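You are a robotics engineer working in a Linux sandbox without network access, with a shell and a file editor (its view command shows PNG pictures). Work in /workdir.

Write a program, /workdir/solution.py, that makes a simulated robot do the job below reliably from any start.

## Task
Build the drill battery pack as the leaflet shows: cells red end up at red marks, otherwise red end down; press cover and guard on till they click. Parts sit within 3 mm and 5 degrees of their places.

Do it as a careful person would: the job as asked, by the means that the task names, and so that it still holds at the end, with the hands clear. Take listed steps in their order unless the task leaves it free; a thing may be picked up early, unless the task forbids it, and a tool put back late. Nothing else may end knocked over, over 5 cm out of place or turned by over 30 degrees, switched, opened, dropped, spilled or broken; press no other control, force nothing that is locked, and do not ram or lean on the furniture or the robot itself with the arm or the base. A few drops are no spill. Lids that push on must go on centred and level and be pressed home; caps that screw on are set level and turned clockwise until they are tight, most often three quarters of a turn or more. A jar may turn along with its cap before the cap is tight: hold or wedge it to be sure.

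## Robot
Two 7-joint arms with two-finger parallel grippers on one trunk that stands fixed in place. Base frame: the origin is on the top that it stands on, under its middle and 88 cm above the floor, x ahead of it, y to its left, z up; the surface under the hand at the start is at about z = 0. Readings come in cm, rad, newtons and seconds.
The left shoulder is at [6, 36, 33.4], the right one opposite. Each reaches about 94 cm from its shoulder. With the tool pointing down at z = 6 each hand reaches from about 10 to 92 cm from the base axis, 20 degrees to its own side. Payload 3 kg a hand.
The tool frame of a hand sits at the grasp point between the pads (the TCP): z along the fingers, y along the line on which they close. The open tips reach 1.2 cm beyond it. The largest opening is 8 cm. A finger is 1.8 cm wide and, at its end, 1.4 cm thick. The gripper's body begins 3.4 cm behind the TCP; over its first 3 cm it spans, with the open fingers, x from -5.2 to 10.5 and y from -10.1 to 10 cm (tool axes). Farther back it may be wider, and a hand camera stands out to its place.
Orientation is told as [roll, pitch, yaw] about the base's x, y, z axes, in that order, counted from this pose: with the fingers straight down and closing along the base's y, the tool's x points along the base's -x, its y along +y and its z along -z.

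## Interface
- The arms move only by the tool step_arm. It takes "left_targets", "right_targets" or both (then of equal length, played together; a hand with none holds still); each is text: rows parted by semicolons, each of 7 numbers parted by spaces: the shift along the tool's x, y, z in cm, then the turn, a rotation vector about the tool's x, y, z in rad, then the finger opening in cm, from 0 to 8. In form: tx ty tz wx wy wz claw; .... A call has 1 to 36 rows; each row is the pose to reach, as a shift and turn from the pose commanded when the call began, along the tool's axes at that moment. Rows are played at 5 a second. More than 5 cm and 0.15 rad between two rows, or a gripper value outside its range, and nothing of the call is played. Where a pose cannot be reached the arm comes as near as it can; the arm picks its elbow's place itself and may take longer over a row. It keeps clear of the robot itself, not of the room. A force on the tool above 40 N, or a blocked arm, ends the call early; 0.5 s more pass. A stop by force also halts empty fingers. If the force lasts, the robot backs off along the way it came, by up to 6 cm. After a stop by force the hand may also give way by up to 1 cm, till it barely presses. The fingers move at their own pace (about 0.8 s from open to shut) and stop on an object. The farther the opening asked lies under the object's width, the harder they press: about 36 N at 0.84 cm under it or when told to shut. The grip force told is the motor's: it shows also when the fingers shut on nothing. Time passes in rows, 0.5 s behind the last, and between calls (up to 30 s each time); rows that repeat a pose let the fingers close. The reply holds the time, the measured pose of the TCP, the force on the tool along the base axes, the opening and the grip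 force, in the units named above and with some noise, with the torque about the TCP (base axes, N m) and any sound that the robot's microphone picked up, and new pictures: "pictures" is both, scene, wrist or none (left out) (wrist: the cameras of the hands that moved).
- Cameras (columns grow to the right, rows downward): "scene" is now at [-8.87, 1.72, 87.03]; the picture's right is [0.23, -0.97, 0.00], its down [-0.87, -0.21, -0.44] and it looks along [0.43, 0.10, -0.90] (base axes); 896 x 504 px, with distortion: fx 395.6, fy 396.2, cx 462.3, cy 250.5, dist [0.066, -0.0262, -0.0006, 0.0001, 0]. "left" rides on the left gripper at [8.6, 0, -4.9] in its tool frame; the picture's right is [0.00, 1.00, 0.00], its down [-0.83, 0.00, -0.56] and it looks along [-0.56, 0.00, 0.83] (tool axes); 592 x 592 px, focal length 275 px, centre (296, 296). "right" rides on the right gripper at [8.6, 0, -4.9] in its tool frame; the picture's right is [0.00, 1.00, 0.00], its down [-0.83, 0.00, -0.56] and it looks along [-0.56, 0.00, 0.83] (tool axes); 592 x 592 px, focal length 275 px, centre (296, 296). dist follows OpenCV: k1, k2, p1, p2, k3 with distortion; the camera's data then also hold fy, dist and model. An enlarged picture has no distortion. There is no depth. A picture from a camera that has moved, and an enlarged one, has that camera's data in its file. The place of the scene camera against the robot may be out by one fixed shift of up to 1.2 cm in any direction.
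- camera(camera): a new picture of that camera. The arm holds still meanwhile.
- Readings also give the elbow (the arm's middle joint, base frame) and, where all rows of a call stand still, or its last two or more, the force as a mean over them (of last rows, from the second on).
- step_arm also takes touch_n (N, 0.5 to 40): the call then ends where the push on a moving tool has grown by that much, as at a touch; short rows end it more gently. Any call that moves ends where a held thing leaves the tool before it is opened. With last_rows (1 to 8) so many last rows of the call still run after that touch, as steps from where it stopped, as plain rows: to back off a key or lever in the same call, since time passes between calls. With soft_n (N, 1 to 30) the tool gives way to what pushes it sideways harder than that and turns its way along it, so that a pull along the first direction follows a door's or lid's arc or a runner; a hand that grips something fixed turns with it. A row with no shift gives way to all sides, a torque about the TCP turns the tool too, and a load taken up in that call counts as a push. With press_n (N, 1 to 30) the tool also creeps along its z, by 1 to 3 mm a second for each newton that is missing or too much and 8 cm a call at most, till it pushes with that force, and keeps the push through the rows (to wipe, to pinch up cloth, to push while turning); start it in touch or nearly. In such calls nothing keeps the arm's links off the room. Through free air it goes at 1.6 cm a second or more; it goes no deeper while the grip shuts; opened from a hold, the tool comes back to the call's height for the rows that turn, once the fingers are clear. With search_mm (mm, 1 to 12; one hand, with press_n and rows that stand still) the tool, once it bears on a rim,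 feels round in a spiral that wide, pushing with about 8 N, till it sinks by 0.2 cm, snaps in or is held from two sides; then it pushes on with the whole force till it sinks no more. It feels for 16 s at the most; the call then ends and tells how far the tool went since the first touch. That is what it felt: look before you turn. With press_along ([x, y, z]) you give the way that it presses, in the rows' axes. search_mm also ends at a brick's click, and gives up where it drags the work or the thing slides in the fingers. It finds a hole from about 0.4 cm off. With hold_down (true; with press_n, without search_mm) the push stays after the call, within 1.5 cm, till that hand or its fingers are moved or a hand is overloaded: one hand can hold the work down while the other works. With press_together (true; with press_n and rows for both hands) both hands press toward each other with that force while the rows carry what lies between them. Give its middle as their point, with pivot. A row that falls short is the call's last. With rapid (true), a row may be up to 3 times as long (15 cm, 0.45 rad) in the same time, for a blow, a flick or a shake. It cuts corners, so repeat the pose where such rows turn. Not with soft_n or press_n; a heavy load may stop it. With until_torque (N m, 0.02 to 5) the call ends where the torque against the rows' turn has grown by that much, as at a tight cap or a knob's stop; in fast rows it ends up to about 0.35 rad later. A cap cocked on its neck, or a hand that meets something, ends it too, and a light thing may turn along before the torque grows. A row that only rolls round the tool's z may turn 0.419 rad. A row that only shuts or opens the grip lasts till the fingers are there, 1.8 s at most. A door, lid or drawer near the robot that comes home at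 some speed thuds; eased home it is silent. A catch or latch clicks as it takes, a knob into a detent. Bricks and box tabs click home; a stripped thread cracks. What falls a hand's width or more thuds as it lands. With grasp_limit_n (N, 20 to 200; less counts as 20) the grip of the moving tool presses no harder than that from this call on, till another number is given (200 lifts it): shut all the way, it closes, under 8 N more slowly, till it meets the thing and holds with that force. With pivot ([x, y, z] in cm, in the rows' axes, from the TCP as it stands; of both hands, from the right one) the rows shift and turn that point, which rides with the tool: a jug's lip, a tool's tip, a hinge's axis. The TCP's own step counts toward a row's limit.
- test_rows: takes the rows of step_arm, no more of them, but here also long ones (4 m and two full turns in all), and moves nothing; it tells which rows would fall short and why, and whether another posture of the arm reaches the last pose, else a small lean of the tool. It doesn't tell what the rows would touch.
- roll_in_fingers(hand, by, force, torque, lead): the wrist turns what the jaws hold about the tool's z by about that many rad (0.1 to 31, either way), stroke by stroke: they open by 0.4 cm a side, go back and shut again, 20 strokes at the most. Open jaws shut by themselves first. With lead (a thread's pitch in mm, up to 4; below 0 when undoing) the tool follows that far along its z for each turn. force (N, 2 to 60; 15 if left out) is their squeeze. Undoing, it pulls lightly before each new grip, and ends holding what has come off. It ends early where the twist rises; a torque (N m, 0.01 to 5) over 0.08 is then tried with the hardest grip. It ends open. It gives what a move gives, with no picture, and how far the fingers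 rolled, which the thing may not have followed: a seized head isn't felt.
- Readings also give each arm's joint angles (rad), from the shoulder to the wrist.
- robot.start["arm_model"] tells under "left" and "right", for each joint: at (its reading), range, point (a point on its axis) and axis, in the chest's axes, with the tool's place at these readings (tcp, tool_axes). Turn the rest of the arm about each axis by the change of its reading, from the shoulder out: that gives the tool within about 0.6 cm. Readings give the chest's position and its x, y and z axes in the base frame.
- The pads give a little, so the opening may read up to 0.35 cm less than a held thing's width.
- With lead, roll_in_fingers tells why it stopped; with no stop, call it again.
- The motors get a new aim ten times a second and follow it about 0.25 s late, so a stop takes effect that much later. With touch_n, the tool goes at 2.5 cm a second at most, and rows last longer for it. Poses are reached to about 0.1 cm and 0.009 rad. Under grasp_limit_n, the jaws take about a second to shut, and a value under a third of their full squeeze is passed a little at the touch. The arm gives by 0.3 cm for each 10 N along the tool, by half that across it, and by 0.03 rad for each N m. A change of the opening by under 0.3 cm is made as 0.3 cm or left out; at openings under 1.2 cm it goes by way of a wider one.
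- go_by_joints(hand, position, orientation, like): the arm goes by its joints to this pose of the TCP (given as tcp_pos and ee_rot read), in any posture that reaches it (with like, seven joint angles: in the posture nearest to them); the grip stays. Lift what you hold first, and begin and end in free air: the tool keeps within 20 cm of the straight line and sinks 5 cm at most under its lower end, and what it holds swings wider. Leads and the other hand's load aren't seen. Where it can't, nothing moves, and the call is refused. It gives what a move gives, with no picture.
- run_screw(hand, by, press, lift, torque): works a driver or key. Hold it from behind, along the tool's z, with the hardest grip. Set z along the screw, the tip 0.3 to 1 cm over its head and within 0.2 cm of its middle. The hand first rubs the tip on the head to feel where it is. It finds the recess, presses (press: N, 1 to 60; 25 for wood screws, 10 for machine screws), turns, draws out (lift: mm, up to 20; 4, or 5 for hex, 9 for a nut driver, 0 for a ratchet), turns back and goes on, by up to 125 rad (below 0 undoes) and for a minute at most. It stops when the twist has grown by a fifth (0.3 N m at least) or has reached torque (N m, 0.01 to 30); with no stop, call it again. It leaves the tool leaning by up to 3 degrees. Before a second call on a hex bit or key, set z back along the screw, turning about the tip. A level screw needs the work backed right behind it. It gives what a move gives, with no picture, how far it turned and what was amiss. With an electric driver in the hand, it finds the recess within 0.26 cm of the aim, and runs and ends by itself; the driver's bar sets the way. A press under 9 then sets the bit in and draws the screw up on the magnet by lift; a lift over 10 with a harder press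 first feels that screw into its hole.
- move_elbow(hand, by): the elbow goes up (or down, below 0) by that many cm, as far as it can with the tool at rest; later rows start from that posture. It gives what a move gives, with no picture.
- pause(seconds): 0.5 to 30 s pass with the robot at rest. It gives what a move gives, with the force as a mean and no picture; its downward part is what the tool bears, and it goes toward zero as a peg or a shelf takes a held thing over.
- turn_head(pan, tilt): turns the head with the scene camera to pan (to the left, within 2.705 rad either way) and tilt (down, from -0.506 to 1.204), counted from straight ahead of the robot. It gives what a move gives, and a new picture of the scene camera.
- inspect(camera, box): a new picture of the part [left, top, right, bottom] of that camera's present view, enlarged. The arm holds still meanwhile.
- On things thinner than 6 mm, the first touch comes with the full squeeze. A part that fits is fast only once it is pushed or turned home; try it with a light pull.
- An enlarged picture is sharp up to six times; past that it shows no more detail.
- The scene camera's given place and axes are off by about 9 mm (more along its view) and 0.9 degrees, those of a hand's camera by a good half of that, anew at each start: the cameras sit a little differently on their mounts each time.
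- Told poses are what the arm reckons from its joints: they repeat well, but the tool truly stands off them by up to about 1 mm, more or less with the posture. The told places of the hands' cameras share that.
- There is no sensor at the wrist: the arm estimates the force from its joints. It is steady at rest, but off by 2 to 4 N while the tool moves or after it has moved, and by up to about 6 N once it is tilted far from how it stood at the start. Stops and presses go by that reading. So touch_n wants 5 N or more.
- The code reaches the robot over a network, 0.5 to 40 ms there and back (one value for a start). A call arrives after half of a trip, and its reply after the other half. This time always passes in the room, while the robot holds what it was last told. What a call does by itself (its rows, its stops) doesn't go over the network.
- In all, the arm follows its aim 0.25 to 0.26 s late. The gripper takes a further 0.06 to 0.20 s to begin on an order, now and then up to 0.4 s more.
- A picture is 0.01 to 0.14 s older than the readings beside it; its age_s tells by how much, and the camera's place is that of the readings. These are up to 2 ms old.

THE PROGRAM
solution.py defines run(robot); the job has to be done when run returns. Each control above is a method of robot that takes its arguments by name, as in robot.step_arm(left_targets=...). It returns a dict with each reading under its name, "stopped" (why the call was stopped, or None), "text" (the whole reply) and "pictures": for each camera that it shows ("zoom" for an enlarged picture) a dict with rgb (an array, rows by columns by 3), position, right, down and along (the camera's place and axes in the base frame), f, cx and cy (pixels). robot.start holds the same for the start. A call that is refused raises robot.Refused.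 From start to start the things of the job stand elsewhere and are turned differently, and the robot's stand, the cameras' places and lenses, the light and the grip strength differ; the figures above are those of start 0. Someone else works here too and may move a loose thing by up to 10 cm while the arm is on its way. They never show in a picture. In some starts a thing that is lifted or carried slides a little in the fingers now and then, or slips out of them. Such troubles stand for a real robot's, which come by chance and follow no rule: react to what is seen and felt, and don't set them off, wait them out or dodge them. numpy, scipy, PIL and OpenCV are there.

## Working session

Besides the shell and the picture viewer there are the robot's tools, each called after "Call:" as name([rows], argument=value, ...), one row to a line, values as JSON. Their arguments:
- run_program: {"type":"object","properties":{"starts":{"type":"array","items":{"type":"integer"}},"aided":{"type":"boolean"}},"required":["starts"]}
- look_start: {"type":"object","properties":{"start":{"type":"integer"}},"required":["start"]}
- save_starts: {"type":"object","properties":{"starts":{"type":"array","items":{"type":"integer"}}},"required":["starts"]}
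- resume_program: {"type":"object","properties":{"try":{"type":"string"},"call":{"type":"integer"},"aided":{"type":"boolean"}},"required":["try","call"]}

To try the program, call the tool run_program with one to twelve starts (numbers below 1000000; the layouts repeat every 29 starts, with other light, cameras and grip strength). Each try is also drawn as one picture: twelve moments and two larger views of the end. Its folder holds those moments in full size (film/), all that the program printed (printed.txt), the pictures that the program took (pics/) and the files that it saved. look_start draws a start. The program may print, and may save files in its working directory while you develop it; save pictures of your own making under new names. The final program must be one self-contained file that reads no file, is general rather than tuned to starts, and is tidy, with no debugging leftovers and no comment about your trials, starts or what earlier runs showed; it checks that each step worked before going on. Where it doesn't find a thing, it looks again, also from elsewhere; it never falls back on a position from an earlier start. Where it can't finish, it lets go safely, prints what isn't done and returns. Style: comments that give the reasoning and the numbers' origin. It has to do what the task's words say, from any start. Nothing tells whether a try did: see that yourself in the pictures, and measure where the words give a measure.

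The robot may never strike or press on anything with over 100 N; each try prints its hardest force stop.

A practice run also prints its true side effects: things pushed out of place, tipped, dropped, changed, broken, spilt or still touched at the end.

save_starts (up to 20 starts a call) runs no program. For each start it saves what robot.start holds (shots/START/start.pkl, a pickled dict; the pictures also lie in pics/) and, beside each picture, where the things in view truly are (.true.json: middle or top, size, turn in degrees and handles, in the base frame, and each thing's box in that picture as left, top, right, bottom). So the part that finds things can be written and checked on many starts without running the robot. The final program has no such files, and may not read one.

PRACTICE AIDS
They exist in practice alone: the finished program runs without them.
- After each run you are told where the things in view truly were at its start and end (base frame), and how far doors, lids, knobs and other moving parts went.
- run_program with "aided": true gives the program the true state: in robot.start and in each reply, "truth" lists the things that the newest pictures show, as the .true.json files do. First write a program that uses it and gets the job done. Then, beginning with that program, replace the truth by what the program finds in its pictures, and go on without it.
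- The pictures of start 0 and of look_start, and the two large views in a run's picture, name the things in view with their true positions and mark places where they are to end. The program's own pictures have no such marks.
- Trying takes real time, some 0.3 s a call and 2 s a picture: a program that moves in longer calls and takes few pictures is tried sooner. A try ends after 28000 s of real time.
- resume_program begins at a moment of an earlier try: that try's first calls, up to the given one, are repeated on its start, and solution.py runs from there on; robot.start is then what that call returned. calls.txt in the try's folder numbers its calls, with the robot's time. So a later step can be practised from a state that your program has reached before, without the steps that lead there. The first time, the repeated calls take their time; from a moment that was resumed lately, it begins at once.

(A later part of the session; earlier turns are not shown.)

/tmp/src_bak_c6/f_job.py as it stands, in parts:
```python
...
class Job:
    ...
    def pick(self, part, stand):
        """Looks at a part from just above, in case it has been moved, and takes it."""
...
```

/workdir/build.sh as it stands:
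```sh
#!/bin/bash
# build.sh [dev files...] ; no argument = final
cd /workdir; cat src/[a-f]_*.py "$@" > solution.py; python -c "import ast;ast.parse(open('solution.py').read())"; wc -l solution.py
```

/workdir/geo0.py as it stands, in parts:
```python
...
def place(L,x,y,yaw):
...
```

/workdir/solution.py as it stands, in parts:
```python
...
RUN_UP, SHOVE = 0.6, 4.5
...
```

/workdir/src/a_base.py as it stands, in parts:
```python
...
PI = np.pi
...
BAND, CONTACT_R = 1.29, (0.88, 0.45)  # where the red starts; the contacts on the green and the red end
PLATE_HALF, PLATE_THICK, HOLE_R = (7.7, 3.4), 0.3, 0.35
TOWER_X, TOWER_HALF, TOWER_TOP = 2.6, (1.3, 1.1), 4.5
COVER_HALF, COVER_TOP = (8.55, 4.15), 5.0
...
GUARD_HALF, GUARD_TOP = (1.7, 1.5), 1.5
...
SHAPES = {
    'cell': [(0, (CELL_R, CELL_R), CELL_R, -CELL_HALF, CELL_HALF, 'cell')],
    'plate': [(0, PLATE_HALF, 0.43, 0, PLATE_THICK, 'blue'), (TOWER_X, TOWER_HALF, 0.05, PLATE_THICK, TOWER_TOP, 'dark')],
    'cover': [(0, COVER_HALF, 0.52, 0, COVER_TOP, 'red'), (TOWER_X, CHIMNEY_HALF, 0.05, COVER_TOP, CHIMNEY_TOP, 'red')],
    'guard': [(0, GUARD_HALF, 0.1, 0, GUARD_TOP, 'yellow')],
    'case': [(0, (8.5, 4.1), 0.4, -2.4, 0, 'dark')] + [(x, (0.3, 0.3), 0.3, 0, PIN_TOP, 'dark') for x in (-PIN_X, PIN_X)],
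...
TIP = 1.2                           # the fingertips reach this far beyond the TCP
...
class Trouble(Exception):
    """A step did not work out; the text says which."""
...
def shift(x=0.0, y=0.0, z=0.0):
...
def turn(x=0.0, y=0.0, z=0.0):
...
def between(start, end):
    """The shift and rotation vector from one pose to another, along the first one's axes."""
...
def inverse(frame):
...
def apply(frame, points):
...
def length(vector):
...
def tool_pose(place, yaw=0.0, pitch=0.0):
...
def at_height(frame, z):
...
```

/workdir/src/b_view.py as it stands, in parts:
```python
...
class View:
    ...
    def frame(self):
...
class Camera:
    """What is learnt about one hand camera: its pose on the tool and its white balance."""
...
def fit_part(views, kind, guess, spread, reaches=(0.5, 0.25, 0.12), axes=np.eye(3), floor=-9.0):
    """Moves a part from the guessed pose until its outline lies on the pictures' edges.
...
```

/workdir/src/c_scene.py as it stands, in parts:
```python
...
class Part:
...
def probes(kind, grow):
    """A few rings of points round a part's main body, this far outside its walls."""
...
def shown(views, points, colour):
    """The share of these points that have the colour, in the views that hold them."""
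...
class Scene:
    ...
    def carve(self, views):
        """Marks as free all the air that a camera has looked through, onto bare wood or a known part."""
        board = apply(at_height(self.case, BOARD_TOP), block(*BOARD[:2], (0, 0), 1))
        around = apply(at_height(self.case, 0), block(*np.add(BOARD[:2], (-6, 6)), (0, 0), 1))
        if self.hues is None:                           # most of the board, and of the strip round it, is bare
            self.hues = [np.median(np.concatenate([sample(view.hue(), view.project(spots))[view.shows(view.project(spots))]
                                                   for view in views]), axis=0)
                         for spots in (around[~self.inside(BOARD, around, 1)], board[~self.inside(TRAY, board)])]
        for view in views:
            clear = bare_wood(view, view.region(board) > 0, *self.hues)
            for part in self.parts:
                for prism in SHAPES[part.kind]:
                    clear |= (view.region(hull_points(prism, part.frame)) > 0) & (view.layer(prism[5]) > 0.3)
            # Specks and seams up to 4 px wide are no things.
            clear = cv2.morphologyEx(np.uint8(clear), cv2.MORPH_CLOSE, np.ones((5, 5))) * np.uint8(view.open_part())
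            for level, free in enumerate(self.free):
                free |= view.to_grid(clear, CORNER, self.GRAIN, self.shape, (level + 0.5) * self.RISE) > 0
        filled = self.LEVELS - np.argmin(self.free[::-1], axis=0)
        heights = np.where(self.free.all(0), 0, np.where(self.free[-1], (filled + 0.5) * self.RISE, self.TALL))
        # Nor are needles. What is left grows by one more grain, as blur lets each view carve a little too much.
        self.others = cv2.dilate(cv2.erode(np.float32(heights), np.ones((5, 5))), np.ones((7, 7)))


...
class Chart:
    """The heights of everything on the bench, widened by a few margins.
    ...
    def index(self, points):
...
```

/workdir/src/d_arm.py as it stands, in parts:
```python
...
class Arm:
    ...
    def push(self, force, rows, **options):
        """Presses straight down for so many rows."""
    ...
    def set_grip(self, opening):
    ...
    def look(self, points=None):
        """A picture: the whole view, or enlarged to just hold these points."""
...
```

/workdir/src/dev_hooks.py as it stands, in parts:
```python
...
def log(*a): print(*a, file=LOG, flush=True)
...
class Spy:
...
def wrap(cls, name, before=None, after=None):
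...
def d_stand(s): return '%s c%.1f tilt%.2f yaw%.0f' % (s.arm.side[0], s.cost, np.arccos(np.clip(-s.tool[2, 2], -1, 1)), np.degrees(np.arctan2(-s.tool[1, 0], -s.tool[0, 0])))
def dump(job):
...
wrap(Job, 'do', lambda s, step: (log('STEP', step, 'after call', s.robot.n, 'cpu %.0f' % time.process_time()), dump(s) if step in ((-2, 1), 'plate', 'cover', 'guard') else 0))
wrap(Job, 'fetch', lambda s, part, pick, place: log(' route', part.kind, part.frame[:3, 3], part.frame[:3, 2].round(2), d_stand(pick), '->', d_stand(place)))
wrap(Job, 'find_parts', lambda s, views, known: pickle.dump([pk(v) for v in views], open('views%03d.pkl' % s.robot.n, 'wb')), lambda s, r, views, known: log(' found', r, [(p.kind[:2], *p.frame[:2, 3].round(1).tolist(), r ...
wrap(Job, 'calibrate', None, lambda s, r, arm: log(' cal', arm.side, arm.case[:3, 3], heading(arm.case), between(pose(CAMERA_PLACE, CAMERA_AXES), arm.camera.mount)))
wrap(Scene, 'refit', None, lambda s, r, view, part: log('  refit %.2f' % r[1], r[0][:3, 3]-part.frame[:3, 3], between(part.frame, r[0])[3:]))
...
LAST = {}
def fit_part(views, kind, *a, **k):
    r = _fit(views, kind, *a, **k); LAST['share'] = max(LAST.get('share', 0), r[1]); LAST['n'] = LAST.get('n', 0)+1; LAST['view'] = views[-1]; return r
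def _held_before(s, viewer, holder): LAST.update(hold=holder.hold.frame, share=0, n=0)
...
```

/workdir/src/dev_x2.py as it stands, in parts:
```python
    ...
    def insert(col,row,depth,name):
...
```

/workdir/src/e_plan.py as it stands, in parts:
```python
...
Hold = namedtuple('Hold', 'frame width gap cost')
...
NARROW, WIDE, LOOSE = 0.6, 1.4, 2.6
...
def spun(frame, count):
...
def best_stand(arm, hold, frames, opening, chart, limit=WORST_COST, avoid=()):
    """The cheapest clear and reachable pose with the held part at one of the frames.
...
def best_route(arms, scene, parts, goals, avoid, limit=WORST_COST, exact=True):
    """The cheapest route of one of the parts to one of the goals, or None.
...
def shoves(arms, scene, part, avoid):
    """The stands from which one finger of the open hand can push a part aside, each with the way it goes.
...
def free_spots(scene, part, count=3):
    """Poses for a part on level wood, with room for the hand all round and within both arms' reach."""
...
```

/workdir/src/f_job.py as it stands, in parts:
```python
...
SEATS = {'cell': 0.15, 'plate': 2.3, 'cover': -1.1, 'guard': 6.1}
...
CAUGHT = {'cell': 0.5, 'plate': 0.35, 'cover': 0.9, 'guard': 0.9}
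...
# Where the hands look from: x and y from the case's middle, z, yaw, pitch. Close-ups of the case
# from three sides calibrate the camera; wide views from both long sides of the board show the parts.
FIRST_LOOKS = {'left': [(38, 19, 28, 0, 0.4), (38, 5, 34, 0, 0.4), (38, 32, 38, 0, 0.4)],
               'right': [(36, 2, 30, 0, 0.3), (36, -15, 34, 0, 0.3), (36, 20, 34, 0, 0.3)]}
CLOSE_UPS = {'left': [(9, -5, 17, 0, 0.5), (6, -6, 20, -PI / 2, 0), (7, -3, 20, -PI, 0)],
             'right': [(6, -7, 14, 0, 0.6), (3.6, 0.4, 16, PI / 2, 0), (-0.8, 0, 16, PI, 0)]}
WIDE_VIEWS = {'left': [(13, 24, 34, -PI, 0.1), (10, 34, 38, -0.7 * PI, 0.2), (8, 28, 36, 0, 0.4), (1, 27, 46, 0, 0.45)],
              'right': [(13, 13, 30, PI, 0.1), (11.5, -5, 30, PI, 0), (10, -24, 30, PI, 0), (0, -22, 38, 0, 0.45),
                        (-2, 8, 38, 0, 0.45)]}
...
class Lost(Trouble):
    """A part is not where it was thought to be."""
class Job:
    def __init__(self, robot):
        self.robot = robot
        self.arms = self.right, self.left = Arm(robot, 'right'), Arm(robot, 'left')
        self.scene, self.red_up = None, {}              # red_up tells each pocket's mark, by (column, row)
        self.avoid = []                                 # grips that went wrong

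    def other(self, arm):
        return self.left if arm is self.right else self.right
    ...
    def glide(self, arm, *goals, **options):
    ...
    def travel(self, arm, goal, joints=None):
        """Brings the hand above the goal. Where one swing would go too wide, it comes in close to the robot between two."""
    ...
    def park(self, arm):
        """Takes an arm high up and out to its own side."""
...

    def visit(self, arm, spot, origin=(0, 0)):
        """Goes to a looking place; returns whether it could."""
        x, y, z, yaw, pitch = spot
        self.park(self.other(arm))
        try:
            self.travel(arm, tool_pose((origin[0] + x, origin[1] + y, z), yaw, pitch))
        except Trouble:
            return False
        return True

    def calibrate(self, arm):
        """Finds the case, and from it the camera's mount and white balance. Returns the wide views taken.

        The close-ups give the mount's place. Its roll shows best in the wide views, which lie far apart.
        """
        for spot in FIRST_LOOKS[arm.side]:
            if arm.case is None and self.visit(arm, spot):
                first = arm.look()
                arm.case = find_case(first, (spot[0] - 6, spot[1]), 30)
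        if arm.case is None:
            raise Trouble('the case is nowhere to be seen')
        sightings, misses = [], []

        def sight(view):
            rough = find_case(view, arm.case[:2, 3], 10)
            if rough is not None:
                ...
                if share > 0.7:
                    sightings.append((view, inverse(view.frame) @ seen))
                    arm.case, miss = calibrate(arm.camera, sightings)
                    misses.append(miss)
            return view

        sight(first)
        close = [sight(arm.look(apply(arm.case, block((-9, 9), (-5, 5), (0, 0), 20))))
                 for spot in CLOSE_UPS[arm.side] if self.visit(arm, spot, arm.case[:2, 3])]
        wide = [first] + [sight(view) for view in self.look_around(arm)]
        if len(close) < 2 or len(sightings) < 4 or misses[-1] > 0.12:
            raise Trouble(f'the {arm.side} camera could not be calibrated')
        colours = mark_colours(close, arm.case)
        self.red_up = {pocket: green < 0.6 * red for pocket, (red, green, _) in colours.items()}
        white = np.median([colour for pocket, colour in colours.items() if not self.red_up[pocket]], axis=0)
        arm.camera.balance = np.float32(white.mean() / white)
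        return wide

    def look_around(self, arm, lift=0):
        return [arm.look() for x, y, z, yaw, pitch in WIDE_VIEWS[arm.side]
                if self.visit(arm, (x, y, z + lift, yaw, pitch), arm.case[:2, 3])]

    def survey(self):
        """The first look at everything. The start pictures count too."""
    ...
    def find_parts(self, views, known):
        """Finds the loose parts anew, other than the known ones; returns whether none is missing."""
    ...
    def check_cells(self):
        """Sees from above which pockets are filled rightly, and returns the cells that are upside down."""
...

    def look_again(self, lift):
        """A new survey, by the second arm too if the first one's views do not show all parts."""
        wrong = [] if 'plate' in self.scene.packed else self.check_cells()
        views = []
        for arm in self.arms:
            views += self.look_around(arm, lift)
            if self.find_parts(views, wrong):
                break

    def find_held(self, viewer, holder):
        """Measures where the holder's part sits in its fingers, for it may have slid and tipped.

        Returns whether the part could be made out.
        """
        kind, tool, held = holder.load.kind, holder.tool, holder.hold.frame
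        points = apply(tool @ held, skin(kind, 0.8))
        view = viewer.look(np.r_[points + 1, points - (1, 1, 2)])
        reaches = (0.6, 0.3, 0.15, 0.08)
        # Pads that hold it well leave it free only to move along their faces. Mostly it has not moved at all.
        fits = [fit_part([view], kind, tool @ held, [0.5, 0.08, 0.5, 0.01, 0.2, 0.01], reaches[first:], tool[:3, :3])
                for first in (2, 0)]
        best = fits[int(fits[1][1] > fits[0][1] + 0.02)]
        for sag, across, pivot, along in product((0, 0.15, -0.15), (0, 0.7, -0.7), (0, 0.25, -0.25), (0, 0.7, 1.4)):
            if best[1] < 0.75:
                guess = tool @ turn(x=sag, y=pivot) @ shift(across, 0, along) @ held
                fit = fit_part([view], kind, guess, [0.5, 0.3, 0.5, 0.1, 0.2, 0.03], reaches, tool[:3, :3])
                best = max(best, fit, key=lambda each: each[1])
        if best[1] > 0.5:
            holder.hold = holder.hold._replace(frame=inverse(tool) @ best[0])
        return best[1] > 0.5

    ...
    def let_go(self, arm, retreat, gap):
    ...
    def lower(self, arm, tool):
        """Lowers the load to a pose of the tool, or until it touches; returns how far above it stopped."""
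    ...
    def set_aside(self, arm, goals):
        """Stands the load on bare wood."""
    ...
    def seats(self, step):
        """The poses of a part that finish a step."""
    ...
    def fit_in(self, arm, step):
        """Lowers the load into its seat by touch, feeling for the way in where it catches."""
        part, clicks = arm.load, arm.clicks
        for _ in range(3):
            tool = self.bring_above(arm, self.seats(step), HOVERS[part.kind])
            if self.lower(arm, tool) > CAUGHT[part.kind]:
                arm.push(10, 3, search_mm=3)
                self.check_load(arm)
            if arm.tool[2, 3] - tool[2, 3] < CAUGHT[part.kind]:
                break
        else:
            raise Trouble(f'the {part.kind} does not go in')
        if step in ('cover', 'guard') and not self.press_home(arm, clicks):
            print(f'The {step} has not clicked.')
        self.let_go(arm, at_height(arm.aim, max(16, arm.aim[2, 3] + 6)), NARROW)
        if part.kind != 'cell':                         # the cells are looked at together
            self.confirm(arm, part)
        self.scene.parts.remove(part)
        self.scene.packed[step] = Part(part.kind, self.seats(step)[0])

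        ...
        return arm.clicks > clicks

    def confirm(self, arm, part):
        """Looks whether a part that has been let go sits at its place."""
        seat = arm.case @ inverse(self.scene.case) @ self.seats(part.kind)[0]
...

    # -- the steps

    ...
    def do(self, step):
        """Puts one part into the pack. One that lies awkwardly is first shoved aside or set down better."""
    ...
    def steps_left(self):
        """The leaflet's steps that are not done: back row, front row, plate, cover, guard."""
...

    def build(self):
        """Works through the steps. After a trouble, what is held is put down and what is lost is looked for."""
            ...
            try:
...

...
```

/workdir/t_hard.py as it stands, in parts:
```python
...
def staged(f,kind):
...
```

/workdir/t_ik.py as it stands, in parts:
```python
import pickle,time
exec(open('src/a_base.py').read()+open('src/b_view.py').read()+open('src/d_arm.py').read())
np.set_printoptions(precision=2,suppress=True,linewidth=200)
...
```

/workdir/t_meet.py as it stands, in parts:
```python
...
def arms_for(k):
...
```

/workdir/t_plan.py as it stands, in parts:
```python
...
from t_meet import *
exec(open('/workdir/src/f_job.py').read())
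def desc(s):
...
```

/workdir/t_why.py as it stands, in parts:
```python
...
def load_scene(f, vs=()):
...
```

```bash
cd /workdir && cat > tmp/h11.py <<'E'
import sys; sys.path.insert(0,'/workdir')
from t_hard import *
for k in map(int,sys.argv[1:]):
    sc=load_scene(f'tmp/st/start{k}/state.pkl'); arms=arms_for(k); part=[p for p in sc.parts if p.kind=='guard'][0]
    fu=staged(f'tmp/st/start{k}/state.pkl','guard'); seats=spun(sc.case @ shift(TOWER_X, 0, SEATS['guard']), 2)
    d=best_route(arms,fu,fu.parts,seats,[])
    print(k%29,part.frame[:3,3].round(1),'%.3f'%part.frame[2,2],'late direct',d and '%.1f'%d.cost,flush=True)
    if d and d.cost<4: continue
    for name,s in (('late',fu),('early',sc)):
        p=[p for p in s.parts if p.kind=='guard'][0]
        r=best_route(arms,s,[p],free_spots(s,p),[],exact=False)
        print('   ',name,r and ('%.1f'%r.cost,desc(r.pick),r.pick.tool[:3,3].round(1),r.pick.tool[:3,2].round(2),desc(r.place),r.place.tool[:3,3].round(1)))
        if not r or r.cost>6:
            for st,mv in shoves(arms,s,p,[]): print('       shove',desc(st),st.tool[:3,3].round(1),st.tool[:3,1].round(2),mv.round(1))
E
python tmp/h11.py 32 49 51 52 42 2 0 30 34 35 & python tmp/h11.py 36 37 38 39 40 43 48 55 56 57 > /tmp/o2; wait; cat /tmp/o2
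```

```text
3 [44.3 13.8  0.6] 0.961 late direct None
    late ('10.0', 'R c3.3 tilt0.45 yaw3 gap2.6', array([44.5, 13.7,  2.9]), array([ 0.43,  0.02, -0.9 ]), 'R c0.5 tilt0.45 yaw90', array([36.3, -6.2,  3.2]))
       shove R c7.2 tilt0.35 yaw0 gap0.0 [44.2 15.3  2.9] [-0.  1.  0.] [-0.   3.5  0. ]
       shove R c7.2 tilt0.35 yaw0 gap0.0 [44.2 15.3  2.9] [-0.  1.  0.] [-0.  7.  0.]
       shove R c7.2 tilt0.46 yaw6 gap0.0 [44.2 12.7  3.7] [-0.    0.96 -0.3 ] [ 0.  -3.5  0. ]
       shove R c7.2 tilt0.35 yaw0 gap0.0 [44.1 21.5  2.9] [-0.  1.  0.] [ 0. -7.  0.]
    early ('17.1', 'L c3.9 tilt0.45 yaw3 gap2.6', array([44.5, 13.7,  2.9]), array([ 0.43,  0.02, -0.9 ]), 'L c6.9 tilt0.45 yaw0', array([24.7, -3.3,  3.2]))
       shove R c2.8 tilt0.46 yaw-6 gap0.0 [43.3 14.7  4. ] [-0.    0.96  0.3 ] [-0.   3.5  0. ]
       shove R c4.8 tilt0.46 yaw-6 gap0.0 [44.2 14.7  4. ] [-0.    0.96  0.3 ] [-0.  7.  0.]
       shove R c2.8 tilt0.46 yaw6 gap0.0 [43.3 12.7  4. ] [-0.    0.96 -0.3 ] [ 0.  -3.5  0. ]
20 [44.2 14.9  0.7] 0.961 late direct None
    late None
    early None
       shove R c2.5 tilt0.65 yaw150 gap0.0 [39.3  9.1  3.1] [-0.5  -0.87  0.  ] [1.7 3.  0. ]
       shove R c2.8 tilt0.54 yaw-8 gap0.0 [43.9 16.   4.2] [-0.    0.96  0.3 ] [-0.   3.5  0. ]
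       shove R c2.8 tilt0.54 yaw8 gap0.0 [43.9 13.8  4.2] [-0.    0.96 -0.3 ] [ 0.  -3.5  0. ]
       shove R c2.8 tilt0.54 yaw8 gap0.0 [43.9 13.8  4.2] [-0.    0.96 -0.3 ] [ 0. -7.  0.]
22 [42.7  8.7  0.9] 1.000 late direct None
    late ('11.1', 'L c4.0 tilt0.65 yaw-154 gap2.6', array([42.7,  8.7,  3.3]), array([ 0.54,  0.26, -0.8 ]), 'L c0.1 tilt0.65 yaw0', array([27.6, -9.2,  3.2]))
       shove L c3.8 tilt0.45 yaw0 gap0.0 [44.5  0.9  2.7] [-0.  1.  0.] [-0.   3.5  0. ]
       shove L c3.9 tilt0.45 yaw0 gap0.0 [44.5  0.9  2.7] [-0.  1.  0.] [-0.  7.  0.]
       shove L c3.8 tilt0.45 yaw0 gap0.0 [44.5  7.1  2.7] [-0.  1.  0.] [ 0.  -3.5  0. ]
       shove L c3.8 tilt0.45 yaw0 gap0.0 [44.5  7.1  2.7] [-0.  1.  0.] [ 0. -7.  0.]
       shove R c3.1 tilt0.45 yaw30 gap0.0 [42.4  6.6  3.4] [-0.5   0.87  0.  ] [ 1.8 -3.   0. ]
    early ('10.6', 'L c1.3 tilt0.25 yaw15 gap2.6', array([42.7,  8.7,  2.6]), array([ 0.24,  0.06, -0.97]), 'L c6.1 tilt0.25 yaw0', array([ 24.7, -16.6,   2.5]))
       shove R c2.1 tilt0.35 yaw0 gap0.0 [41.6 10.3  3.3] [-0.  1.  0.] [-0.   3.5  0. ]
       shove R c2.1 tilt0.35 yaw0 gap0.0 [41.6 10.3  3.3] [-0.  1.  0.] [-0.  7.  0.]
       shove R c4.4 tilt0.46 yaw24 gap0.0 [41.8  9.5  4.4] [-0.48  0.83  0.3 ] [-1.8  3.   0. ]
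       shove R c4.7 tilt0.46 yaw24 gap0.0 [41.8  9.5  4.4] [-0.48  0.83  0.3 ] [-3.5  6.1  0. ]
       shove R c3.7 tilt0.71 yaw163 gap0.0 [41.   8.4  4.5] [-0.48 -0.83  0.3 ] [-1.7 -3.   0. ]
       shove R c1.7 tilt0.46 yaw6 gap0.0 [43.1  7.7  4.4] [-0.    0.96 -0.3 ] [ 0.  -3.5  0. ]
       shove R c4.0 tilt0.39 yaw4 gap0.0 [43.3  7.7  4.4] [-0.    0.96 -0.3 ] [ 0. -7.  0.]
       shove R c2.3 tilt0.25 yaw30 gap0.0 [39.4 15.7  3.3] [-0.5   0.87  0.  ] [ 1.8 -3.   0. ]
23 [41.2 13.9  0.9] 1.000 late direct None
    late None
       shove R c4.4 tilt0.45 yaw-180 gap0.0 [40.   6.1  3.4] [ 0. -1.  0.] [-0.   3.5  0. ]
       shove R c3.7 tilt0.35 yaw-30 gap0.0 [44.  21.1  3. ] [0.5  0.87 0.  ] [-1.7 -3.   0. ]
       shove R c4.4 tilt0.45 yaw-180 gap0.0 [40.  12.3  3.4] [ 0. -1.  0.] [ 0. -7.  0.]
       shove R c7.1 tilt0.25 yaw-150 gap0.0 [39.  21.6  3.3] [ 0.5  -0.87  0.  ] [ 1.8 -3.   0. ]
    early ('2.5', 'L c1.9 tilt0.25 yaw20', array([41.2, 13.9,  2.6]), array([ 0.23,  0.09, -0.97]), 'L c0.4 tilt0.25 yaw0', array([ 27.6, -18.1,   2.5]))
13 [42.9 17.2  0.9] 1.000 late direct 11.4
    late ('6.5', 'R c2.0 tilt0.45 yaw-43 gap2.6', array([42.9, 17.2,  2.7]), array([ 0.32, -0.29, -0.9 ]), 'R c0.6 tilt0.45 yaw0', array([37.7, -6.2,  2.6]))
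       shove R c1.4 tilt0.35 yaw-30 gap0.0 [42.7 19.2  2.6] [0.5  0.87 0.  ] [1.7 3.  0. ]
       shove R c1.4 tilt0.35 yaw-30 gap0.0 [42.7 19.2  2.6] [0.5  0.87 0.  ] [3.5 6.1 0. ]
       shove R c4.1 tilt0.45 yaw-150 gap0.0 [41.7 18.5  3.4] [ 0.5  -0.87  0.  ] [-1.8  3.   0. ]
       shove L c5.2 tilt0.54 yaw-52 gap0.0 [41.2 17.5  4.5] [ 0.83  0.48 -0.3 ] [-3.  -1.8  0. ]
       shove R c1.4 tilt0.45 yaw-30 gap0.0 [45.6 24.5  3.4] [0.5  0.87 0.  ] [-1.7 -3.   0. ]
       shove R c1.8 tilt0.35 yaw-30 gap0.0 [45.7 24.4  3. ] [0.5  0.87 0.  ] [-3.5 -6.1  0. ]
       shove R c1.4 tilt0.65 yaw-180 gap0.0 [42.1 24.9  3. ] [ 0. -1.  0.] [ 0.  -3.5  0. ]
       shove R c1.4 tilt0.65 yaw-180 gap0.0 [42.1 24.9  3. ] [ 0. -1.  0.] [ 0. -7.  0.]
       shove R c2.0 tilt0.25 yaw-150 gap0.0 [39.  23.7  3.3] [ 0.5  -0.87  0.  ] [ 1.8 -3.   0. ]
    early ('10.0', 'R c6.6 tilt0.25 yaw25', array([42.9, 17.2,  2.6]), array([ 0.22,  0.1 , -0.97]), 'R c3.1 tilt0.25 yaw0', array([37.7, 10. ,  2.5]))
       shove L c0.6 tilt0.25 yaw-30 gap0.0 [39.6 10.2  2.9] [0.5  0.87 0.  ] [1.7 3.  0. ]
       shove R c3.4 tilt0.65 yaw150 gap0.0 [39.1 10.5  3.4] [-0.5  -0.87  0.  ] [3.5 6.1 0. ]
       shove R c2.3 tilt0.71 yaw167 gap0.0 [41.4 18.1  4.2] [ 0.   -0.96 -0.3 ] [-0.   3.5  0. ]
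       shove R c4.7 tilt0.39 yaw-4 gap0.0 [42.  18.2  4.4] [-0.    0.96  0.3 ] [-0.  7.  0.]
       shove R c1.3 tilt0.65 yaw150 gap0.0 [42.  15.7  3. ] [-0.5  -0.87  0.  ] [-1.7 -3.   0. ]
       shove L c2.1 tilt0.25 yaw-30 gap0.0 [41.8 15.8  3.3] [0.5  0.87 0.  ] [-3.5 -6.1  0. ]
       shove L c2.1 tilt0.25 yaw0 gap0.0 [42.  15.5  3.3] [-0.  1.  0.] [ 0.  -3.5  0. ]
       shove R c4.8 tilt0.46 yaw6 gap0.0 [44.1 16.2  4.5] [-0.    0.96 -0.3 ] [ 0. -7.  0.]
       shove R c9.1 tilt0.71 yaw-137 gap0.0 [42.3 15.5  4.2] [ 0.48 -0.83  0.3 ] [ 1.8 -3.   0. ]
2 [23.9 41.4  0.9] 1.000 late direct 6.5
    late ('4.7', 'R c0.9 tilt0.35 yaw130 gap2.6', array([23.9, 41.4,  2.6]), array([-0.22,  0.26, -0.94]), 'R c0.3 tilt0.35 yaw-0', array([33.4, -9.2,  2.6]))
    early ('7.4', 'R c3.1 tilt0.25 yaw119 gap2.6', array([23.9, 41.4,  2.5]), array([-0.12,  0.22, -0.97]), 'R c1.1 tilt0.25 yaw-0', array([37.7, 14.4,  2.5]))
       shove R c7.3 tilt0.00 yaw120 gap0.0 [26.3 41.   3. ] [-0.87 -0.5   0.  ] [3.  1.7 0. ]
       shove R c2.3 tilt0.54 yaw-22 gap0.0 [23.6 42.9  4.4] [0.48 0.83 0.3 ] [1.8 3.  0. ]
       shove R c0.5 tilt0.00 yaw180 gap0.0 [23.9 33.7  2.7] [-0. -1.  0.] [0.  3.5 0. ]
       shove R c0.5 tilt0.00 yaw180 gap0.0 [23.9 33.7  2.7] [-0. -1.  0.] [0. 7. 0.]
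       shove R c2.5 tilt0.25 yaw30 gap0.0 [26.1 33.7  3.2] [-0.5   0.87  0.  ] [-3.5  6.1  0. ]
       shove R c3.0 tilt0.25 yaw-90 gap0.0 [31.5 42.8  3.2] [ 1. -0.  0.] [-3.5  0.   0. ]
       shove L c8.2 tilt0.00 yaw-60 gap0.0 [31.3 43.9  3. ] [0.87 0.5  0.  ] [-3.  -1.7  0. ]
       shove L c8.2 tilt0.00 yaw-60 gap0.0 [31.3 43.9  3. ] [0.87 0.5  0.  ] [-6.1 -3.5  0. ]
       shove R c4.0 tilt0.45 yaw-30 gap0.0 [24.1 39.3  3.3] [0.5  0.87 0.  ] [-1.8 -3.   0. ]
0 [41.7  4.6  1. ] 1.000 late direct None
    late ('3.9', 'R c0.5 tilt0.25 yaw17 gap2.6', array([41.7,  4.6,  2.6]), array([ 0.24,  0.07, -0.97]), 'R c0.2 tilt0.25 yaw0', array([37.7, -6.2,  2.5]))
    early ('9.6', 'R c3.4 tilt0.65 yaw141', array([41.7,  4.6,  3.1]), array([ 0.47, -0.38, -0.8 ]), 'R c3.1 tilt0.65 yaw0', array([ 24.7, -16.6,   3. ]))
       shove L c1.8 tilt0.25 yaw-60 gap0.0 [34.6  1.7  2.9] [0.87 0.5  0.  ] [3.  1.8 0. ]
       shove L c4.1 tilt0.00 yaw30 gap0.0 [37.2 11.   3.1] [-0.5   0.87  0.  ] [ 1.8 -3.   0. ]
1 [20.7 28.6  0.9] 1.000 late direct 2.0
5 [44.4 44.4  0.7] 0.939 late direct None
    late ('4.4', 'L c2.6 tilt0.34 yaw-164', array([44.9, 44.7,  2.3]), array([ 0.33, -0.04, -0.94]), 'L c0.1 tilt0.65 yaw0', array([27.6, -9.2,  2.6]))
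    early ('6.7', 'L c1.3 tilt0.00 yaw-155 gap2.6', array([44.6, 44.5,  2.4]), array([ 0.,  0., -1.]), 'L c1.0 tilt0.00 yaw0', array([24.7, -1.8,  2.7]))
       shove L c2.2 tilt0.00 yaw0 gap0.0 [46.1 36.7  2.8] [-0.  1.  0.] [-0.   3.5  0. ]
       shove L c3.8 tilt0.00 yaw30 gap0.0 [47.8 37.4  2.4] [-0.5   0.87  0.  ] [-3.5  6.1  0. ]
       shove L c5.2 tilt0.25 yaw0 gap0.0 [45.2 42.9  3. ] [-0.  1.  0.] [ 0. -7.  0.]
       shove L c1.7 tilt0.00 yaw30 gap0.0 [44.7 42.7  2.8] [-0.5   0.87  0.  ] [ 1.8 -3.   0. ]
       shove L c2.3 tilt0.39 yaw-146 gap0.0 [45.6 43.9  4.1] [ 0.48 -0.83  0.3 ] [ 3.5 -6.1  0. ]
6 [42.9 20.7  0.9] 1.000 late direct 6.4
    late ('4.6', 'R c1.2 tilt0.25 yaw-14 gap2.6', array([42.9, 20.7,  2.6]), array([ 0.24, -0.06, -0.97]), 'R c0.2 tilt0.25 yaw0', array([37.7, -6.2,  2.5]))
    early ('5.4', 'L c3.7 tilt0.25 yaw-3', array([42.9, 20.7,  2.9]), array([ 0.25, -0.01, -0.97]), 'L c0.1 tilt0.25 yaw0', array([ 29. , -10.6,   2.9]))
7 [24.2 16.9  0.9] 1.000 late direct 1.6
8 [27.7 -3.7  1. ] 1.000 late direct 2.7
9 [43.5 39.3  0.8] 0.899 late direct None
    late ('1.7', 'L c0.9 tilt0.11 yaw-1', array([44.2, 39.3,  2.3]), array([-0.1 , -0.02, -0.99]), 'L c0.3 tilt0.35 yaw0', array([32. , -9.2,  2.6]))
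    early ('6.0', 'L c0.6 tilt0.00 yaw-159 gap2.6', array([43.8, 39.3,  2.5]), array([ 0.,  0., -1.]), 'L c1.0 tilt0.00 yaw0', array([39.1, 14.5,  2.7]))
10 [41.9 -7.6  0.9] 1.000 late direct 2.4
11 [35.8  0.7  0.9] 1.000 late direct 4.6
    late ('3.9', 'R c3.6 tilt0.25 yaw-8', array([35.8,  0.7,  2.5]), array([-0.24,  0.04, -0.97]), 'R c0.0 tilt0.25 yaw0', array([ 33.4, -14.1,   2.5]))
    early ('7.8', 'R c1.8 tilt0.25 yaw-31 gap2.6', array([35.8,  0.7,  3.1]), array([ 0.21, -0.13, -0.97]), 'R c0.3 tilt0.25 yaw0', array([24.7, 24.3,  3.1]))
       shove L c2.6 tilt0.25 yaw-60 gap0.0 [30.2 -5.   3.2] [0.87 0.5  0.  ] [3.  1.8 0. ]
       shove L c3.6 tilt0.25 yaw-60 gap0.0 [30.2 -5.   3.2] [0.87 0.5  0.  ] [6.1 3.5 0. ]
       shove L c1.5 tilt0.25 yaw-30 gap0.0 [37.2  2.   3.2] [0.5  0.87 0.  ] [1.7 3.  0. ]
       shove L c1.8 tilt0.25 yaw-30 gap0.0 [37.2  2.   3.2] [0.5  0.87 0.  ] [3.5 6.1 0. ]
       shove L c3.0 tilt0.46 yaw-54 gap0.0 [35.9 -1.5  4.1] [ 0.83  0.48 -0.3 ] [-6.1 -3.5  0. ]
       shove L c1.7 tilt0.25 yaw-30 gap0.0 [40.1  7.1  3.2] [0.5  0.87 0.  ] [-1.7 -3.   0. ]
14 [20.6 29.8  0.9] 0.911 late direct None
    late ('4.4', 'R c1.2 tilt0.25 yaw-69 gap2.6', array([20.3, 29.8,  2.5]), array([-0.09,  0.23, -0.97]), 'R c0.0 tilt0.25 yaw-0', array([37.7, -6.2,  2.5]))
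    early ('9.2', 'R c0.4 tilt0.25 yaw10 gap2.6', array([20.3, 29.8,  3.1]), array([-0.24, -0.04, -0.97]), 'R c3.1 tilt0.25 yaw90', array([24.7, -1.8,  3.1]))
       shove R c0.3 tilt0.00 yaw-0 gap0.0 [20.2 22.1  2.6] [0. 1. 0.] [0.  3.5 0. ]
       shove R c3.4 tilt0.45 yaw-0 gap0.0 [19.1 22.1  2.9] [0. 1. 0.] [0. 7. 0.]
       shove R c1.8 tilt0.45 yaw-150 gap0.0 [20.5 32.1  2.9] [ 0.5  -0.87  0.  ] [-1.7  3.   0. ]
       shove R c1.5 tilt0.65 yaw-60 gap0.0 [19.2 28.4  2.9] [0.87 0.5  0.  ] [-3.  -1.7  0. ]
       shove R c4.4 tilt0.25 yaw-60 gap0.0 [26.  35.4  3.2] [0.87 0.5  0.  ] [-6.1 -3.5  0. ]
       shove R c1.4 tilt0.00 yaw150 gap0.0 [25.6 35.8  3. ] [-0.5  -0.87  0.  ] [-1.8 -3.   0. ]
       shove R c1.4 tilt0.25 yaw150 gap0.0 [18.3 29.2  2.8] [-0.5  -0.87  0.  ] [-3.5 -6.1  0. ]
       shove R c0.6 tilt0.45 yaw-0 gap0.0 [19.1 28.1  2.9] [0. 1. 0.] [-0.  -3.5  0. ]
       shove R c1.0 tilt0.25 yaw-0 gap0.0 [18.8 28.1  2.5] [0. 1. 0.] [-0. -7.  0.]
19 [22.2 37.1  0.9] 1.000 late direct 4.3
    late ('3.6', 'R c1.9 tilt0.65 yaw-57', array([22.2, 37.1,  2.7]), array([-0.33,  0.51, -0.8 ]), 'R c0.1 tilt0.65 yaw0', array([33.3, -9.2,  2.6]))
    early ('11.0', 'R c0.5 tilt0.45 yaw-12 gap2.6', array([22.2, 37.1,  2.7]), array([-0.43,  0.09, -0.9 ]), 'R c6.7 tilt0.45 yaw-180', array([26.1, -1.8,  2.6]))
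       shove R c4.3 tilt0.54 yaw-52 gap0.0 [23.6 37.4  4.5] [0.83 0.48 0.3 ] [3.  1.8 0. ]
       shove R c1.4 tilt0.54 yaw-22 gap0.0 [22.5 38.2  4.5] [0.48 0.83 0.3 ] [1.7 3.  0. ]
       shove R c3.4 tilt0.45 yaw150 gap0.0 [17.4 31.   3. ] [-0.5  -0.87  0.  ] [3.5 6.1 0. ]
       shove R c1.4 tilt0.65 yaw0 gap0.0 [21.5 29.3  3. ] [-0.  1.  0.] [-0.   3.5  0. ]
       shove R c1.5 tilt0.65 yaw0 gap0.0 [21.5 29.3  3. ] [-0.  1.  0.] [-0.  7.  0.]
       shove R c1.1 tilt0.00 yaw30 gap0.0 [26.6 30.8  3.1] [-0.5   0.87  0.  ] [-1.8  3.   0. ]
       shove R c1.7 tilt0.39 yaw-146 gap0.0 [21.1 37.8  4. ] [ 0.48 -0.83 -0.3 ] [-3.5  6.1  0. ]
       shove R c2.3 tilt0.00 yaw-90 gap0.0 [29.9 37.1  3.1] [1. 0. 0.] [-3.5 -0.   0. ]
       shove R c1.9 tilt0.54 yaw-38 gap0.0 [20.7 36.7  4.1] [ 0.48  0.83 -0.3 ] [-1.7 -3.   0. ]
       shove R c2.4 tilt0.65 yaw-30 gap0.0 [22.8 34.8  3.4] [0.5  0.87 0.  ] [-3.5 -6.1  0. ]
       shove R c1.3 tilt0.00 yaw-150 gap0.0 [24.2 36.3  3.1] [ 0.5  -0.87  0.  ] [ 1.8 -3.   0. ]
       shove R c2.5 tilt0.00 yaw-120 gap0.0 [23.6 36.3  3.1] [ 0.87 -0.5   0.  ] [ 3.  -1.7  0. ]
26 [23.5 26.4  0.9] 1.000 late direct 3.1
27 [19.5 28.2  0.5] 0.933 late direct None
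    late ('4.1', 'R c0.6 tilt0.25 yaw176 gap2.6', array([19.2, 28.2,  2.1]), array([-0.25,  0.02, -0.97]), 'R c0.2 tilt0.25 yaw0', array([37.7, -6.3,  2.5]))
    early ('7.9', 'R c0.4 tilt0.45 yaw7 gap2.6', array([19.2, 28.2,  2.2]), array([-0.43, -0.05, -0.9 ]), 'R c3.7 tilt0.45 yaw-180', array([26.2, -1.9,  2.6]))
       shove R c0.3 tilt0.25 yaw0 gap0.0 [18.6 20.5  2.8] [-0.  1.  0.] [-0.   3.5  0. ]
       shove R c1.0 tilt0.25 yaw0 gap0.0 [18.6 20.5  2.4] [-0.  1.  0.] [-0.  7.  0.]
       shove R c1.6 tilt0.65 yaw-60 gap0.0 [17.8 27.4  2.9] [0.87 0.5  0.  ] [-3.  -1.8  0. ]
       shove R c1.8 tilt0.45 yaw-30 gap0.0 [19.6 26.2  2.9] [0.5  0.87 0.  ] [-1.7 -3.   0. ]
       shove R c1.8 tilt0.45 yaw-30 gap0.0 [19.6 26.2  2.9] [0.5  0.87 0.  ] [-3.5 -6.1  0. ]
       shove R c0.3 tilt0.25 yaw0 gap0.0 [17.9 26.4  2.1] [-0.  1.  0.] [ 0.  -3.5  0. ]
       shove R c0.3 tilt0.25 yaw0 gap0.0 [17.9 26.4  2.1] [-0.  1.  0.] [ 0. -7.  0.]
28 [20.5 31.2  0.8] 0.918 late direct None
    late ('4.0', 'R c0.6 tilt0.25 yaw142 gap2.6', array([20.2, 31.2,  2.4]), array([-0.19,  0.15, -0.97]), 'R c0.2 tilt0.25 yaw0', array([37.8, -6.2,  2.5]))
    early ('5.0', 'R c0.6 tilt0.25 yaw142 gap2.6', array([20.2, 31.2,  2.4]), array([-0.19,  0.15, -0.97]), 'R c1.2 tilt0.25 yaw0', array([39.2, 14.5,  2.5]))
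```

```bash
cd /workdir && python - <<'E'
p='src/a_base.py'; s=open(p).read()
s=s.replace("PLATE_HALF, PLATE_THICK, HOLE_R = (7.7, 3.4), 0.3, 0.35","PLATE_HALF, PLATE_THICK = (7.7, 3.4), 0.3")
open(p,'w').write(s)
p='src/c_scene.py'; s=open(p).read()
s=s.replace("np.where(self.free[-1], (filled + 0.5) * self.RISE, self.TALL)","np.where(self.free[-1], filled * self.RISE, self.TALL)")
open(p,'w').write(s)
p='src/f_job.py'; s=open(p).read()
s=s.replace("(10, -24, 30, PI, 0), (0, -22","(10, -26, 30, 0.8 * PI, 0), (0, -22")
s=s.replace("""# from three sides calibrate the camera; wide views from both long sides of the board show the parts.
""","""# from three sides calibrate the camera; wide views from both long sides of the board show the parts,
# and slanting ones from its two ends show how high the things behind it are.
""")

a=s.index("    def look_again("); b=s.index("    def find_held(")
s=s[:a]+'''    def look_again(self, failures):
        """A new survey, from a little higher each time. The second arm joins in if a part is missing or trouble lasts."""
        wrong = [] if 'plate' in self.scene.packed else self.check_cells()
        views = []
        for arm in self.arms:
            views += self.look_around(arm, 2 * (failures - 1))
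            if self.find_parts(views, wrong) and failures < 2:
                break

'''+s[b:]

a=s.index("        if step in ('cover', 'guard') and not self.press_home"); b=s.index("    # -- the steps")
s=s[:a]+'''        fast = step in ('cover', 'guard') and self.press_home(arm, clicks)
        self.let_go(arm, at_height(arm.aim, max(16, arm.aim[2, 3] + 6)), NARROW)
        if part.kind != 'cell' and not fast:            # the cells are looked at together
            self.confirm(arm, part)
        self.scene.parts.remove(part)
        self.scene.packed[step] = Part(part.kind, self.seats(step)[0])
        if step in ('cover', 'guard') and not fast:
            self.unclicked.append(step)

    def press_home(self, arm, clicks):
        """Presses harder and harder until there is one more click than so many; returns whether there is."""
        for force in (20, 30, 30):
            if arm.clicks == clicks:
                arm.push(force, 8)
        if arm.clicks == clicks:                        # 30 N is the most to be asked for; each further mm adds 3 N
            arm.glide(shift(z=-0.25) @ arm.aim, pace=0.05, hold=3)
        arm.push(3, 8)                                  # else the hand would spring down when it lets go
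        return arm.clicks > clicks

    def press_on_top(self, kind):
        """Presses a part home with shut fingertips, which cannot slide along it as a grip can."""
        x, top = (-1, COVER_TOP) if kind == 'cover' else (0, GUARD_TOP)     # beside the cover's chimney
        spot = self.scene.packed[kind].frame @ tool_pose((x, 0, top + TIP + 3))
        chart = Chart(self.scene)
        stand = min((best_stand(arm, Hold(np.eye(4), 0, 0, 0), spun(spot, 4), 0, chart) for arm in self.arms),
                    key=lambda each: each.cost)
        if not stand.arm:
            raise Trouble(f'no hand can press on the {kind}')
        arm, clicks = stand.arm, stand.arm.clicks
        self.park(self.other(arm))
        self.travel(arm, stand.tool, stand.joints)
        arm.set_grip(0)
        fast = arm.glide(stand.tool) and self.lower(arm, shift(z=-3) @ stand.tool) < 1.5 and self.press_home(arm, clicks)
        arm.glide(shift(z=3) @ stand.tool)
        if not fast:
            raise Trouble(f'the {kind} does not click')
        self.unclicked.remove(kind)

    def confirm(self, arm, part):
        """Looks whether a part that has been let go sits at its place, rather than on a pin or a rim."""
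        seat, view = arm.case @ inverse(self.scene.case) @ self.seats(part.kind)[0], arm.look()
        frame, share = seat, 0.0
        for rise, lean in ((0, 0), (1, 0), (0.5, 0.07), (0.5, -0.07), (2, 0)):
            if share < 0.7:
                fit = fit_part([view], part.kind, seat @ shift(z=rise) @ turn(y=lean), [0.3, 0.3, 0.3, 0.05, 0.05, 0.05],
                               (0.6, 0.3, 0.15, 0.1))
                frame, share = max((frame, share), fit, key=lambda each: each[1])
        if share < 0.5 and shown([view], apply(seat, probes(part.kind, -0.3)), SHAPES[part.kind][0][5]) < 0.3:
            raise Lost(f'the {part.kind} is not on the pack')
        if share > 0.6 and length(between(seat, frame) * (1, 1, 1, 5, 5, 5)) > CAUGHT[part.kind] + 0.15:
            part.frame = frame
            raise Trouble(f'the {part.kind} sits askew')

'''+s[b:]
s=s.replace("""        self.avoid = []                                 # grips that went wrong
""","""        self.avoid = []                                 # grips that went wrong
        self.unclicked = []                             # parts that are in place but have not clicked
""")
a=s.index("    def build(self):")
s=s[:a]+'''    def next_step(self):
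        if self.unclicked:
            return self.press_on_top(self.unclicked[0])
        if self.steps_left()[0] == 'plate' and (self.check_cells() or self.steps_left()[0] != 'plate'):
            raise Lost('a cell is not in its pocket as marked')
        return self.do(self.steps_left()[0])

    def build(self):
        """Works through the steps. After a trouble, what is held is put down and what is lost is looked for."""
        failures, lost = 0, False
        for _ in range(60):                             # the 13 steps, with plenty of repeats
            try:
                if not self.scene:
                    self.survey(2 * failures)
                for arm in self.arms:
                    if arm.load:
                        self.set_aside(arm, free_spots(self.scene, arm.load))
                if lost:
                    self.look_again(failures)
                    lost = False
                self.next_step()
                failures = 0
            except (Trouble, self.robot.Refused) as trouble:
                failures, lost = failures + 1, bool(self.scene) and (lost or isinstance(trouble, Lost))
                print(f'Trouble: {trouble}.')
            if failures == 6 or self.scene and not (self.steps_left() or self.unclicked):
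                break

    def withdraw(self, arm):
        """Leaves the hand empty and clear. A part that is still held goes down on whatever is under it."""
        try:
            if arm.load:
                start = arm.aim
                self.lower(arm, at_height(start, TIP))
                self.let_go(arm, start, WIDE)
            self.park(arm)
        except (Trouble, self.robot.Refused) as trouble:
            print(f'Trouble: {trouble}.')

    def report(self):
        if not self.scene:
            return 'Not done: the whole pack.'
        left = self.steps_left()
        cells = sum(step in self.red_up for step in left)
        missing = ([f'{cells} of the cells'] * (cells > 0) + [f'the {step}' for step in left[cells:]]
                   + [f"the {kind}'s click" for kind in self.unclicked])
        return f"Not done: {', '.join(missing)}." if missing else 'The pack is built.'


def run(robot):
    job = Job(robot)
    job.build()
    for arm in job.arms:
        job.withdraw(arm)
    print(job.report())
'''
open(p,'w').write(s)
E
grep -n "def survey" -A14 src/f_job.py
```

```text
157:    def survey(self):
158-        """The first look at everything. The start pictures count too."""
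159-        views = [arm.view(self.robot.start['pictures'][arm.side]) for arm in self.arms
160-                 if length(arm.tool[:3, 3] - self.robot.start[arm.side + '_tcp_pos']) < 0.01]
161-        for arm in self.arms:                           # straight back, away from the machines
162-            if arm.aim[0, 3] > 40:
163-                arm.glide(shift(x=38 - arm.aim[0, 3]) @ arm.aim, pace=4)
164-        for arm in (self.left, self.right):
165-            views += self.calibrate(arm)
166-        self.scene = Scene(self.right.case)
167-        self.find_parts(views, [])
168-
169-    def find_parts(self, views, known):
170-        """Finds the loose parts anew, other than the known ones; returns whether none is missing."""
171-        scene = self.scene
```

```bash
cd /workdir && python - <<'E'
p='src/f_job.py'; s=open(p).read()
s=s.replace("""            self.unclicked.append(step)
""","""            self.unclicked.append(step)
            self.press_on_top(step)
""")
a=s.index("    def next_step(self):"); b=s.index("    def build(self):")
s=s[:a]+s[b:]
s=s.replace("""                self.next_step()
""","""                if self.steps_left()[0] == 'plate' and (self.check_cells() or self.steps_left()[0] != 'plate'):
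                    raise Lost('a cell is not in its pocket as marked')
                self.do(self.steps_left()[0])
""").replace("if failures == 6 or self.scene and not (self.steps_left() or self.unclicked):","if failures == 6 or self.scene and not self.steps_left():")
s=s.replace('''    def survey(self):
        """The first look at everything. The start pictures count too."""''','''    def survey(self, lift):
        """The first look at everything. The start pictures count too."""''').replace("views += self.calibrate(arm)","views += self.calibrate(arm, lift)")
s=s.replace("def calibrate(self, arm):","def calibrate(self, arm, lift):")
s=s.replace('''        for spot in FIRST_LOOKS[arm.side]:
            if arm.case is None and self.visit(arm, spot):
''','''        arm.case, arm.camera = None, Camera()
        for spot in FIRST_LOOKS[arm.side]:
            if arm.case is None and self.visit(arm, spot, (0, 0), lift):
''')
s=s.replace("for spot in CLOSE_UPS[arm.side] if self.visit(arm, spot, arm.case[:2, 3])]","for spot in CLOSE_UPS[arm.side] if self.visit(arm, spot, arm.case[:2, 3], lift)]")
s=s.replace("for view in self.look_around(arm)]","for view in self.look_around(arm, lift)]")
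s=s.replace('''    def look_around(self, arm, lift=0):
        return [arm.look() for x, y, z, yaw, pitch in WIDE_VIEWS[arm.side]
                if self.visit(arm, (x, y, z + lift, yaw, pitch), arm.case[:2, 3])]
''','''    def look_around(self, arm, lift):
        return [arm.look() for spot in WIDE_VIEWS[arm.side] if self.visit(arm, spot, arm.case[:2, 3], lift)]
''')
s=s.replace("def visit(self, arm, spot, origin=(0, 0)):","def visit(self, arm, spot, origin, lift=0):").replace("origin[1] + y, z), yaw, pitch))","origin[1] + y, z + lift), yaw, pitch))")
s=s.replace('''        self.park(self.other(arm))
        try:
            self.travel(arm, tool_pose((origin''','''        try:
            self.park(self.other(arm))
            self.travel(arm, tool_pose((origin''') if False else s
open(p,'w').write(s)
p='src/dev_hooks.py'; s=open(p).read()
s=s.replace("wrap(Job, 'fetch', lambda s, part, pick, place: log(' route', part.kind, part.frame[:3, 3], part.frame[:3, 2].round(2), d_stand(pick), '->', d_stand(place)))",
"""wrap(Job, 'fetch', lambda s, r: log(' route %.1f' % r.cost, r.part.kind, r.part.frame[:3, 3].round(1), r.part.frame[:3, 2].round(2), d_stand(r.pick), 'gap', r.pick.hold.gap, '->', d_stand(r.place)))
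wrap(Job, 'shove', lambda s, part, stand, move: log(' SHOVE', part.kind, part.frame[:3, 3], d_stand(stand), stand.tool[:3, 3], stand.tool[:3, 1], move))
wrap(Job, 'set_aside', lambda s, *a: log(' ASIDE'))
wrap(Job, 'confirm', lambda s, *a: LAST.update(share=0, n=0), lambda s, r, arm, part: log('  confirm %.2f (%d)' % (LAST['share'], LAST['n']), LAST['frame'][:3, 3]-s.seats(part.kind)[0][:3, 3]))
wrap(Job, 'press_home', None, lambda s, r, *a: log('  press_home', r))""")
s=s.replace("LAST['view'] = views[-1]; return r","LAST['view'] = views[-1] if views else None; LAST['frame'] = r[0]; return r")
s=s.replace("lambda s, r, arm: log(' cal'","lambda s, r, arm, lift: log(' cal'")
open(p,'w').write(s)
E
cat > src/dev_x5.py <<'E'

def run(robot):
    job = Job(Spy(robot))
    try:
        job.survey(0); dump(job)
        keep = [p for p in job.scene.parts if p.kind == 'cell' and p.upright]
        near = min((p for p in job.scene.parts if p.kind == 'cell'), key=lambda p: length(p.frame[:2, 3] - (46, 15)))
        _do = job.plan
        job.plan = lambda parts, *a: _do([p for p in parts if length(p.frame[:2, 3] - (46, 15)) < 12 and not p.upright], *a)
        _sh = job.plan_shove
        job.plan_shove = lambda parts, *a: _sh([p for p in parts if length(p.frame[:2, 3] - (46, 15)) < 12 and not p.upright], *a)
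        lost = False
        for k in range(3):
            try:
                if lost: job.look_again(1)
                job.do(job.steps_left()[0]); break
            except Trouble as e: lost = isinstance(e, Lost)
    except Exception: log(traceback.format_exc()); raise
    for arm in job.arms: job.withdraw(arm)
E
./build.sh src/dev_hooks.py src/dev_x5.py
```

```text
1786 solution.py
```

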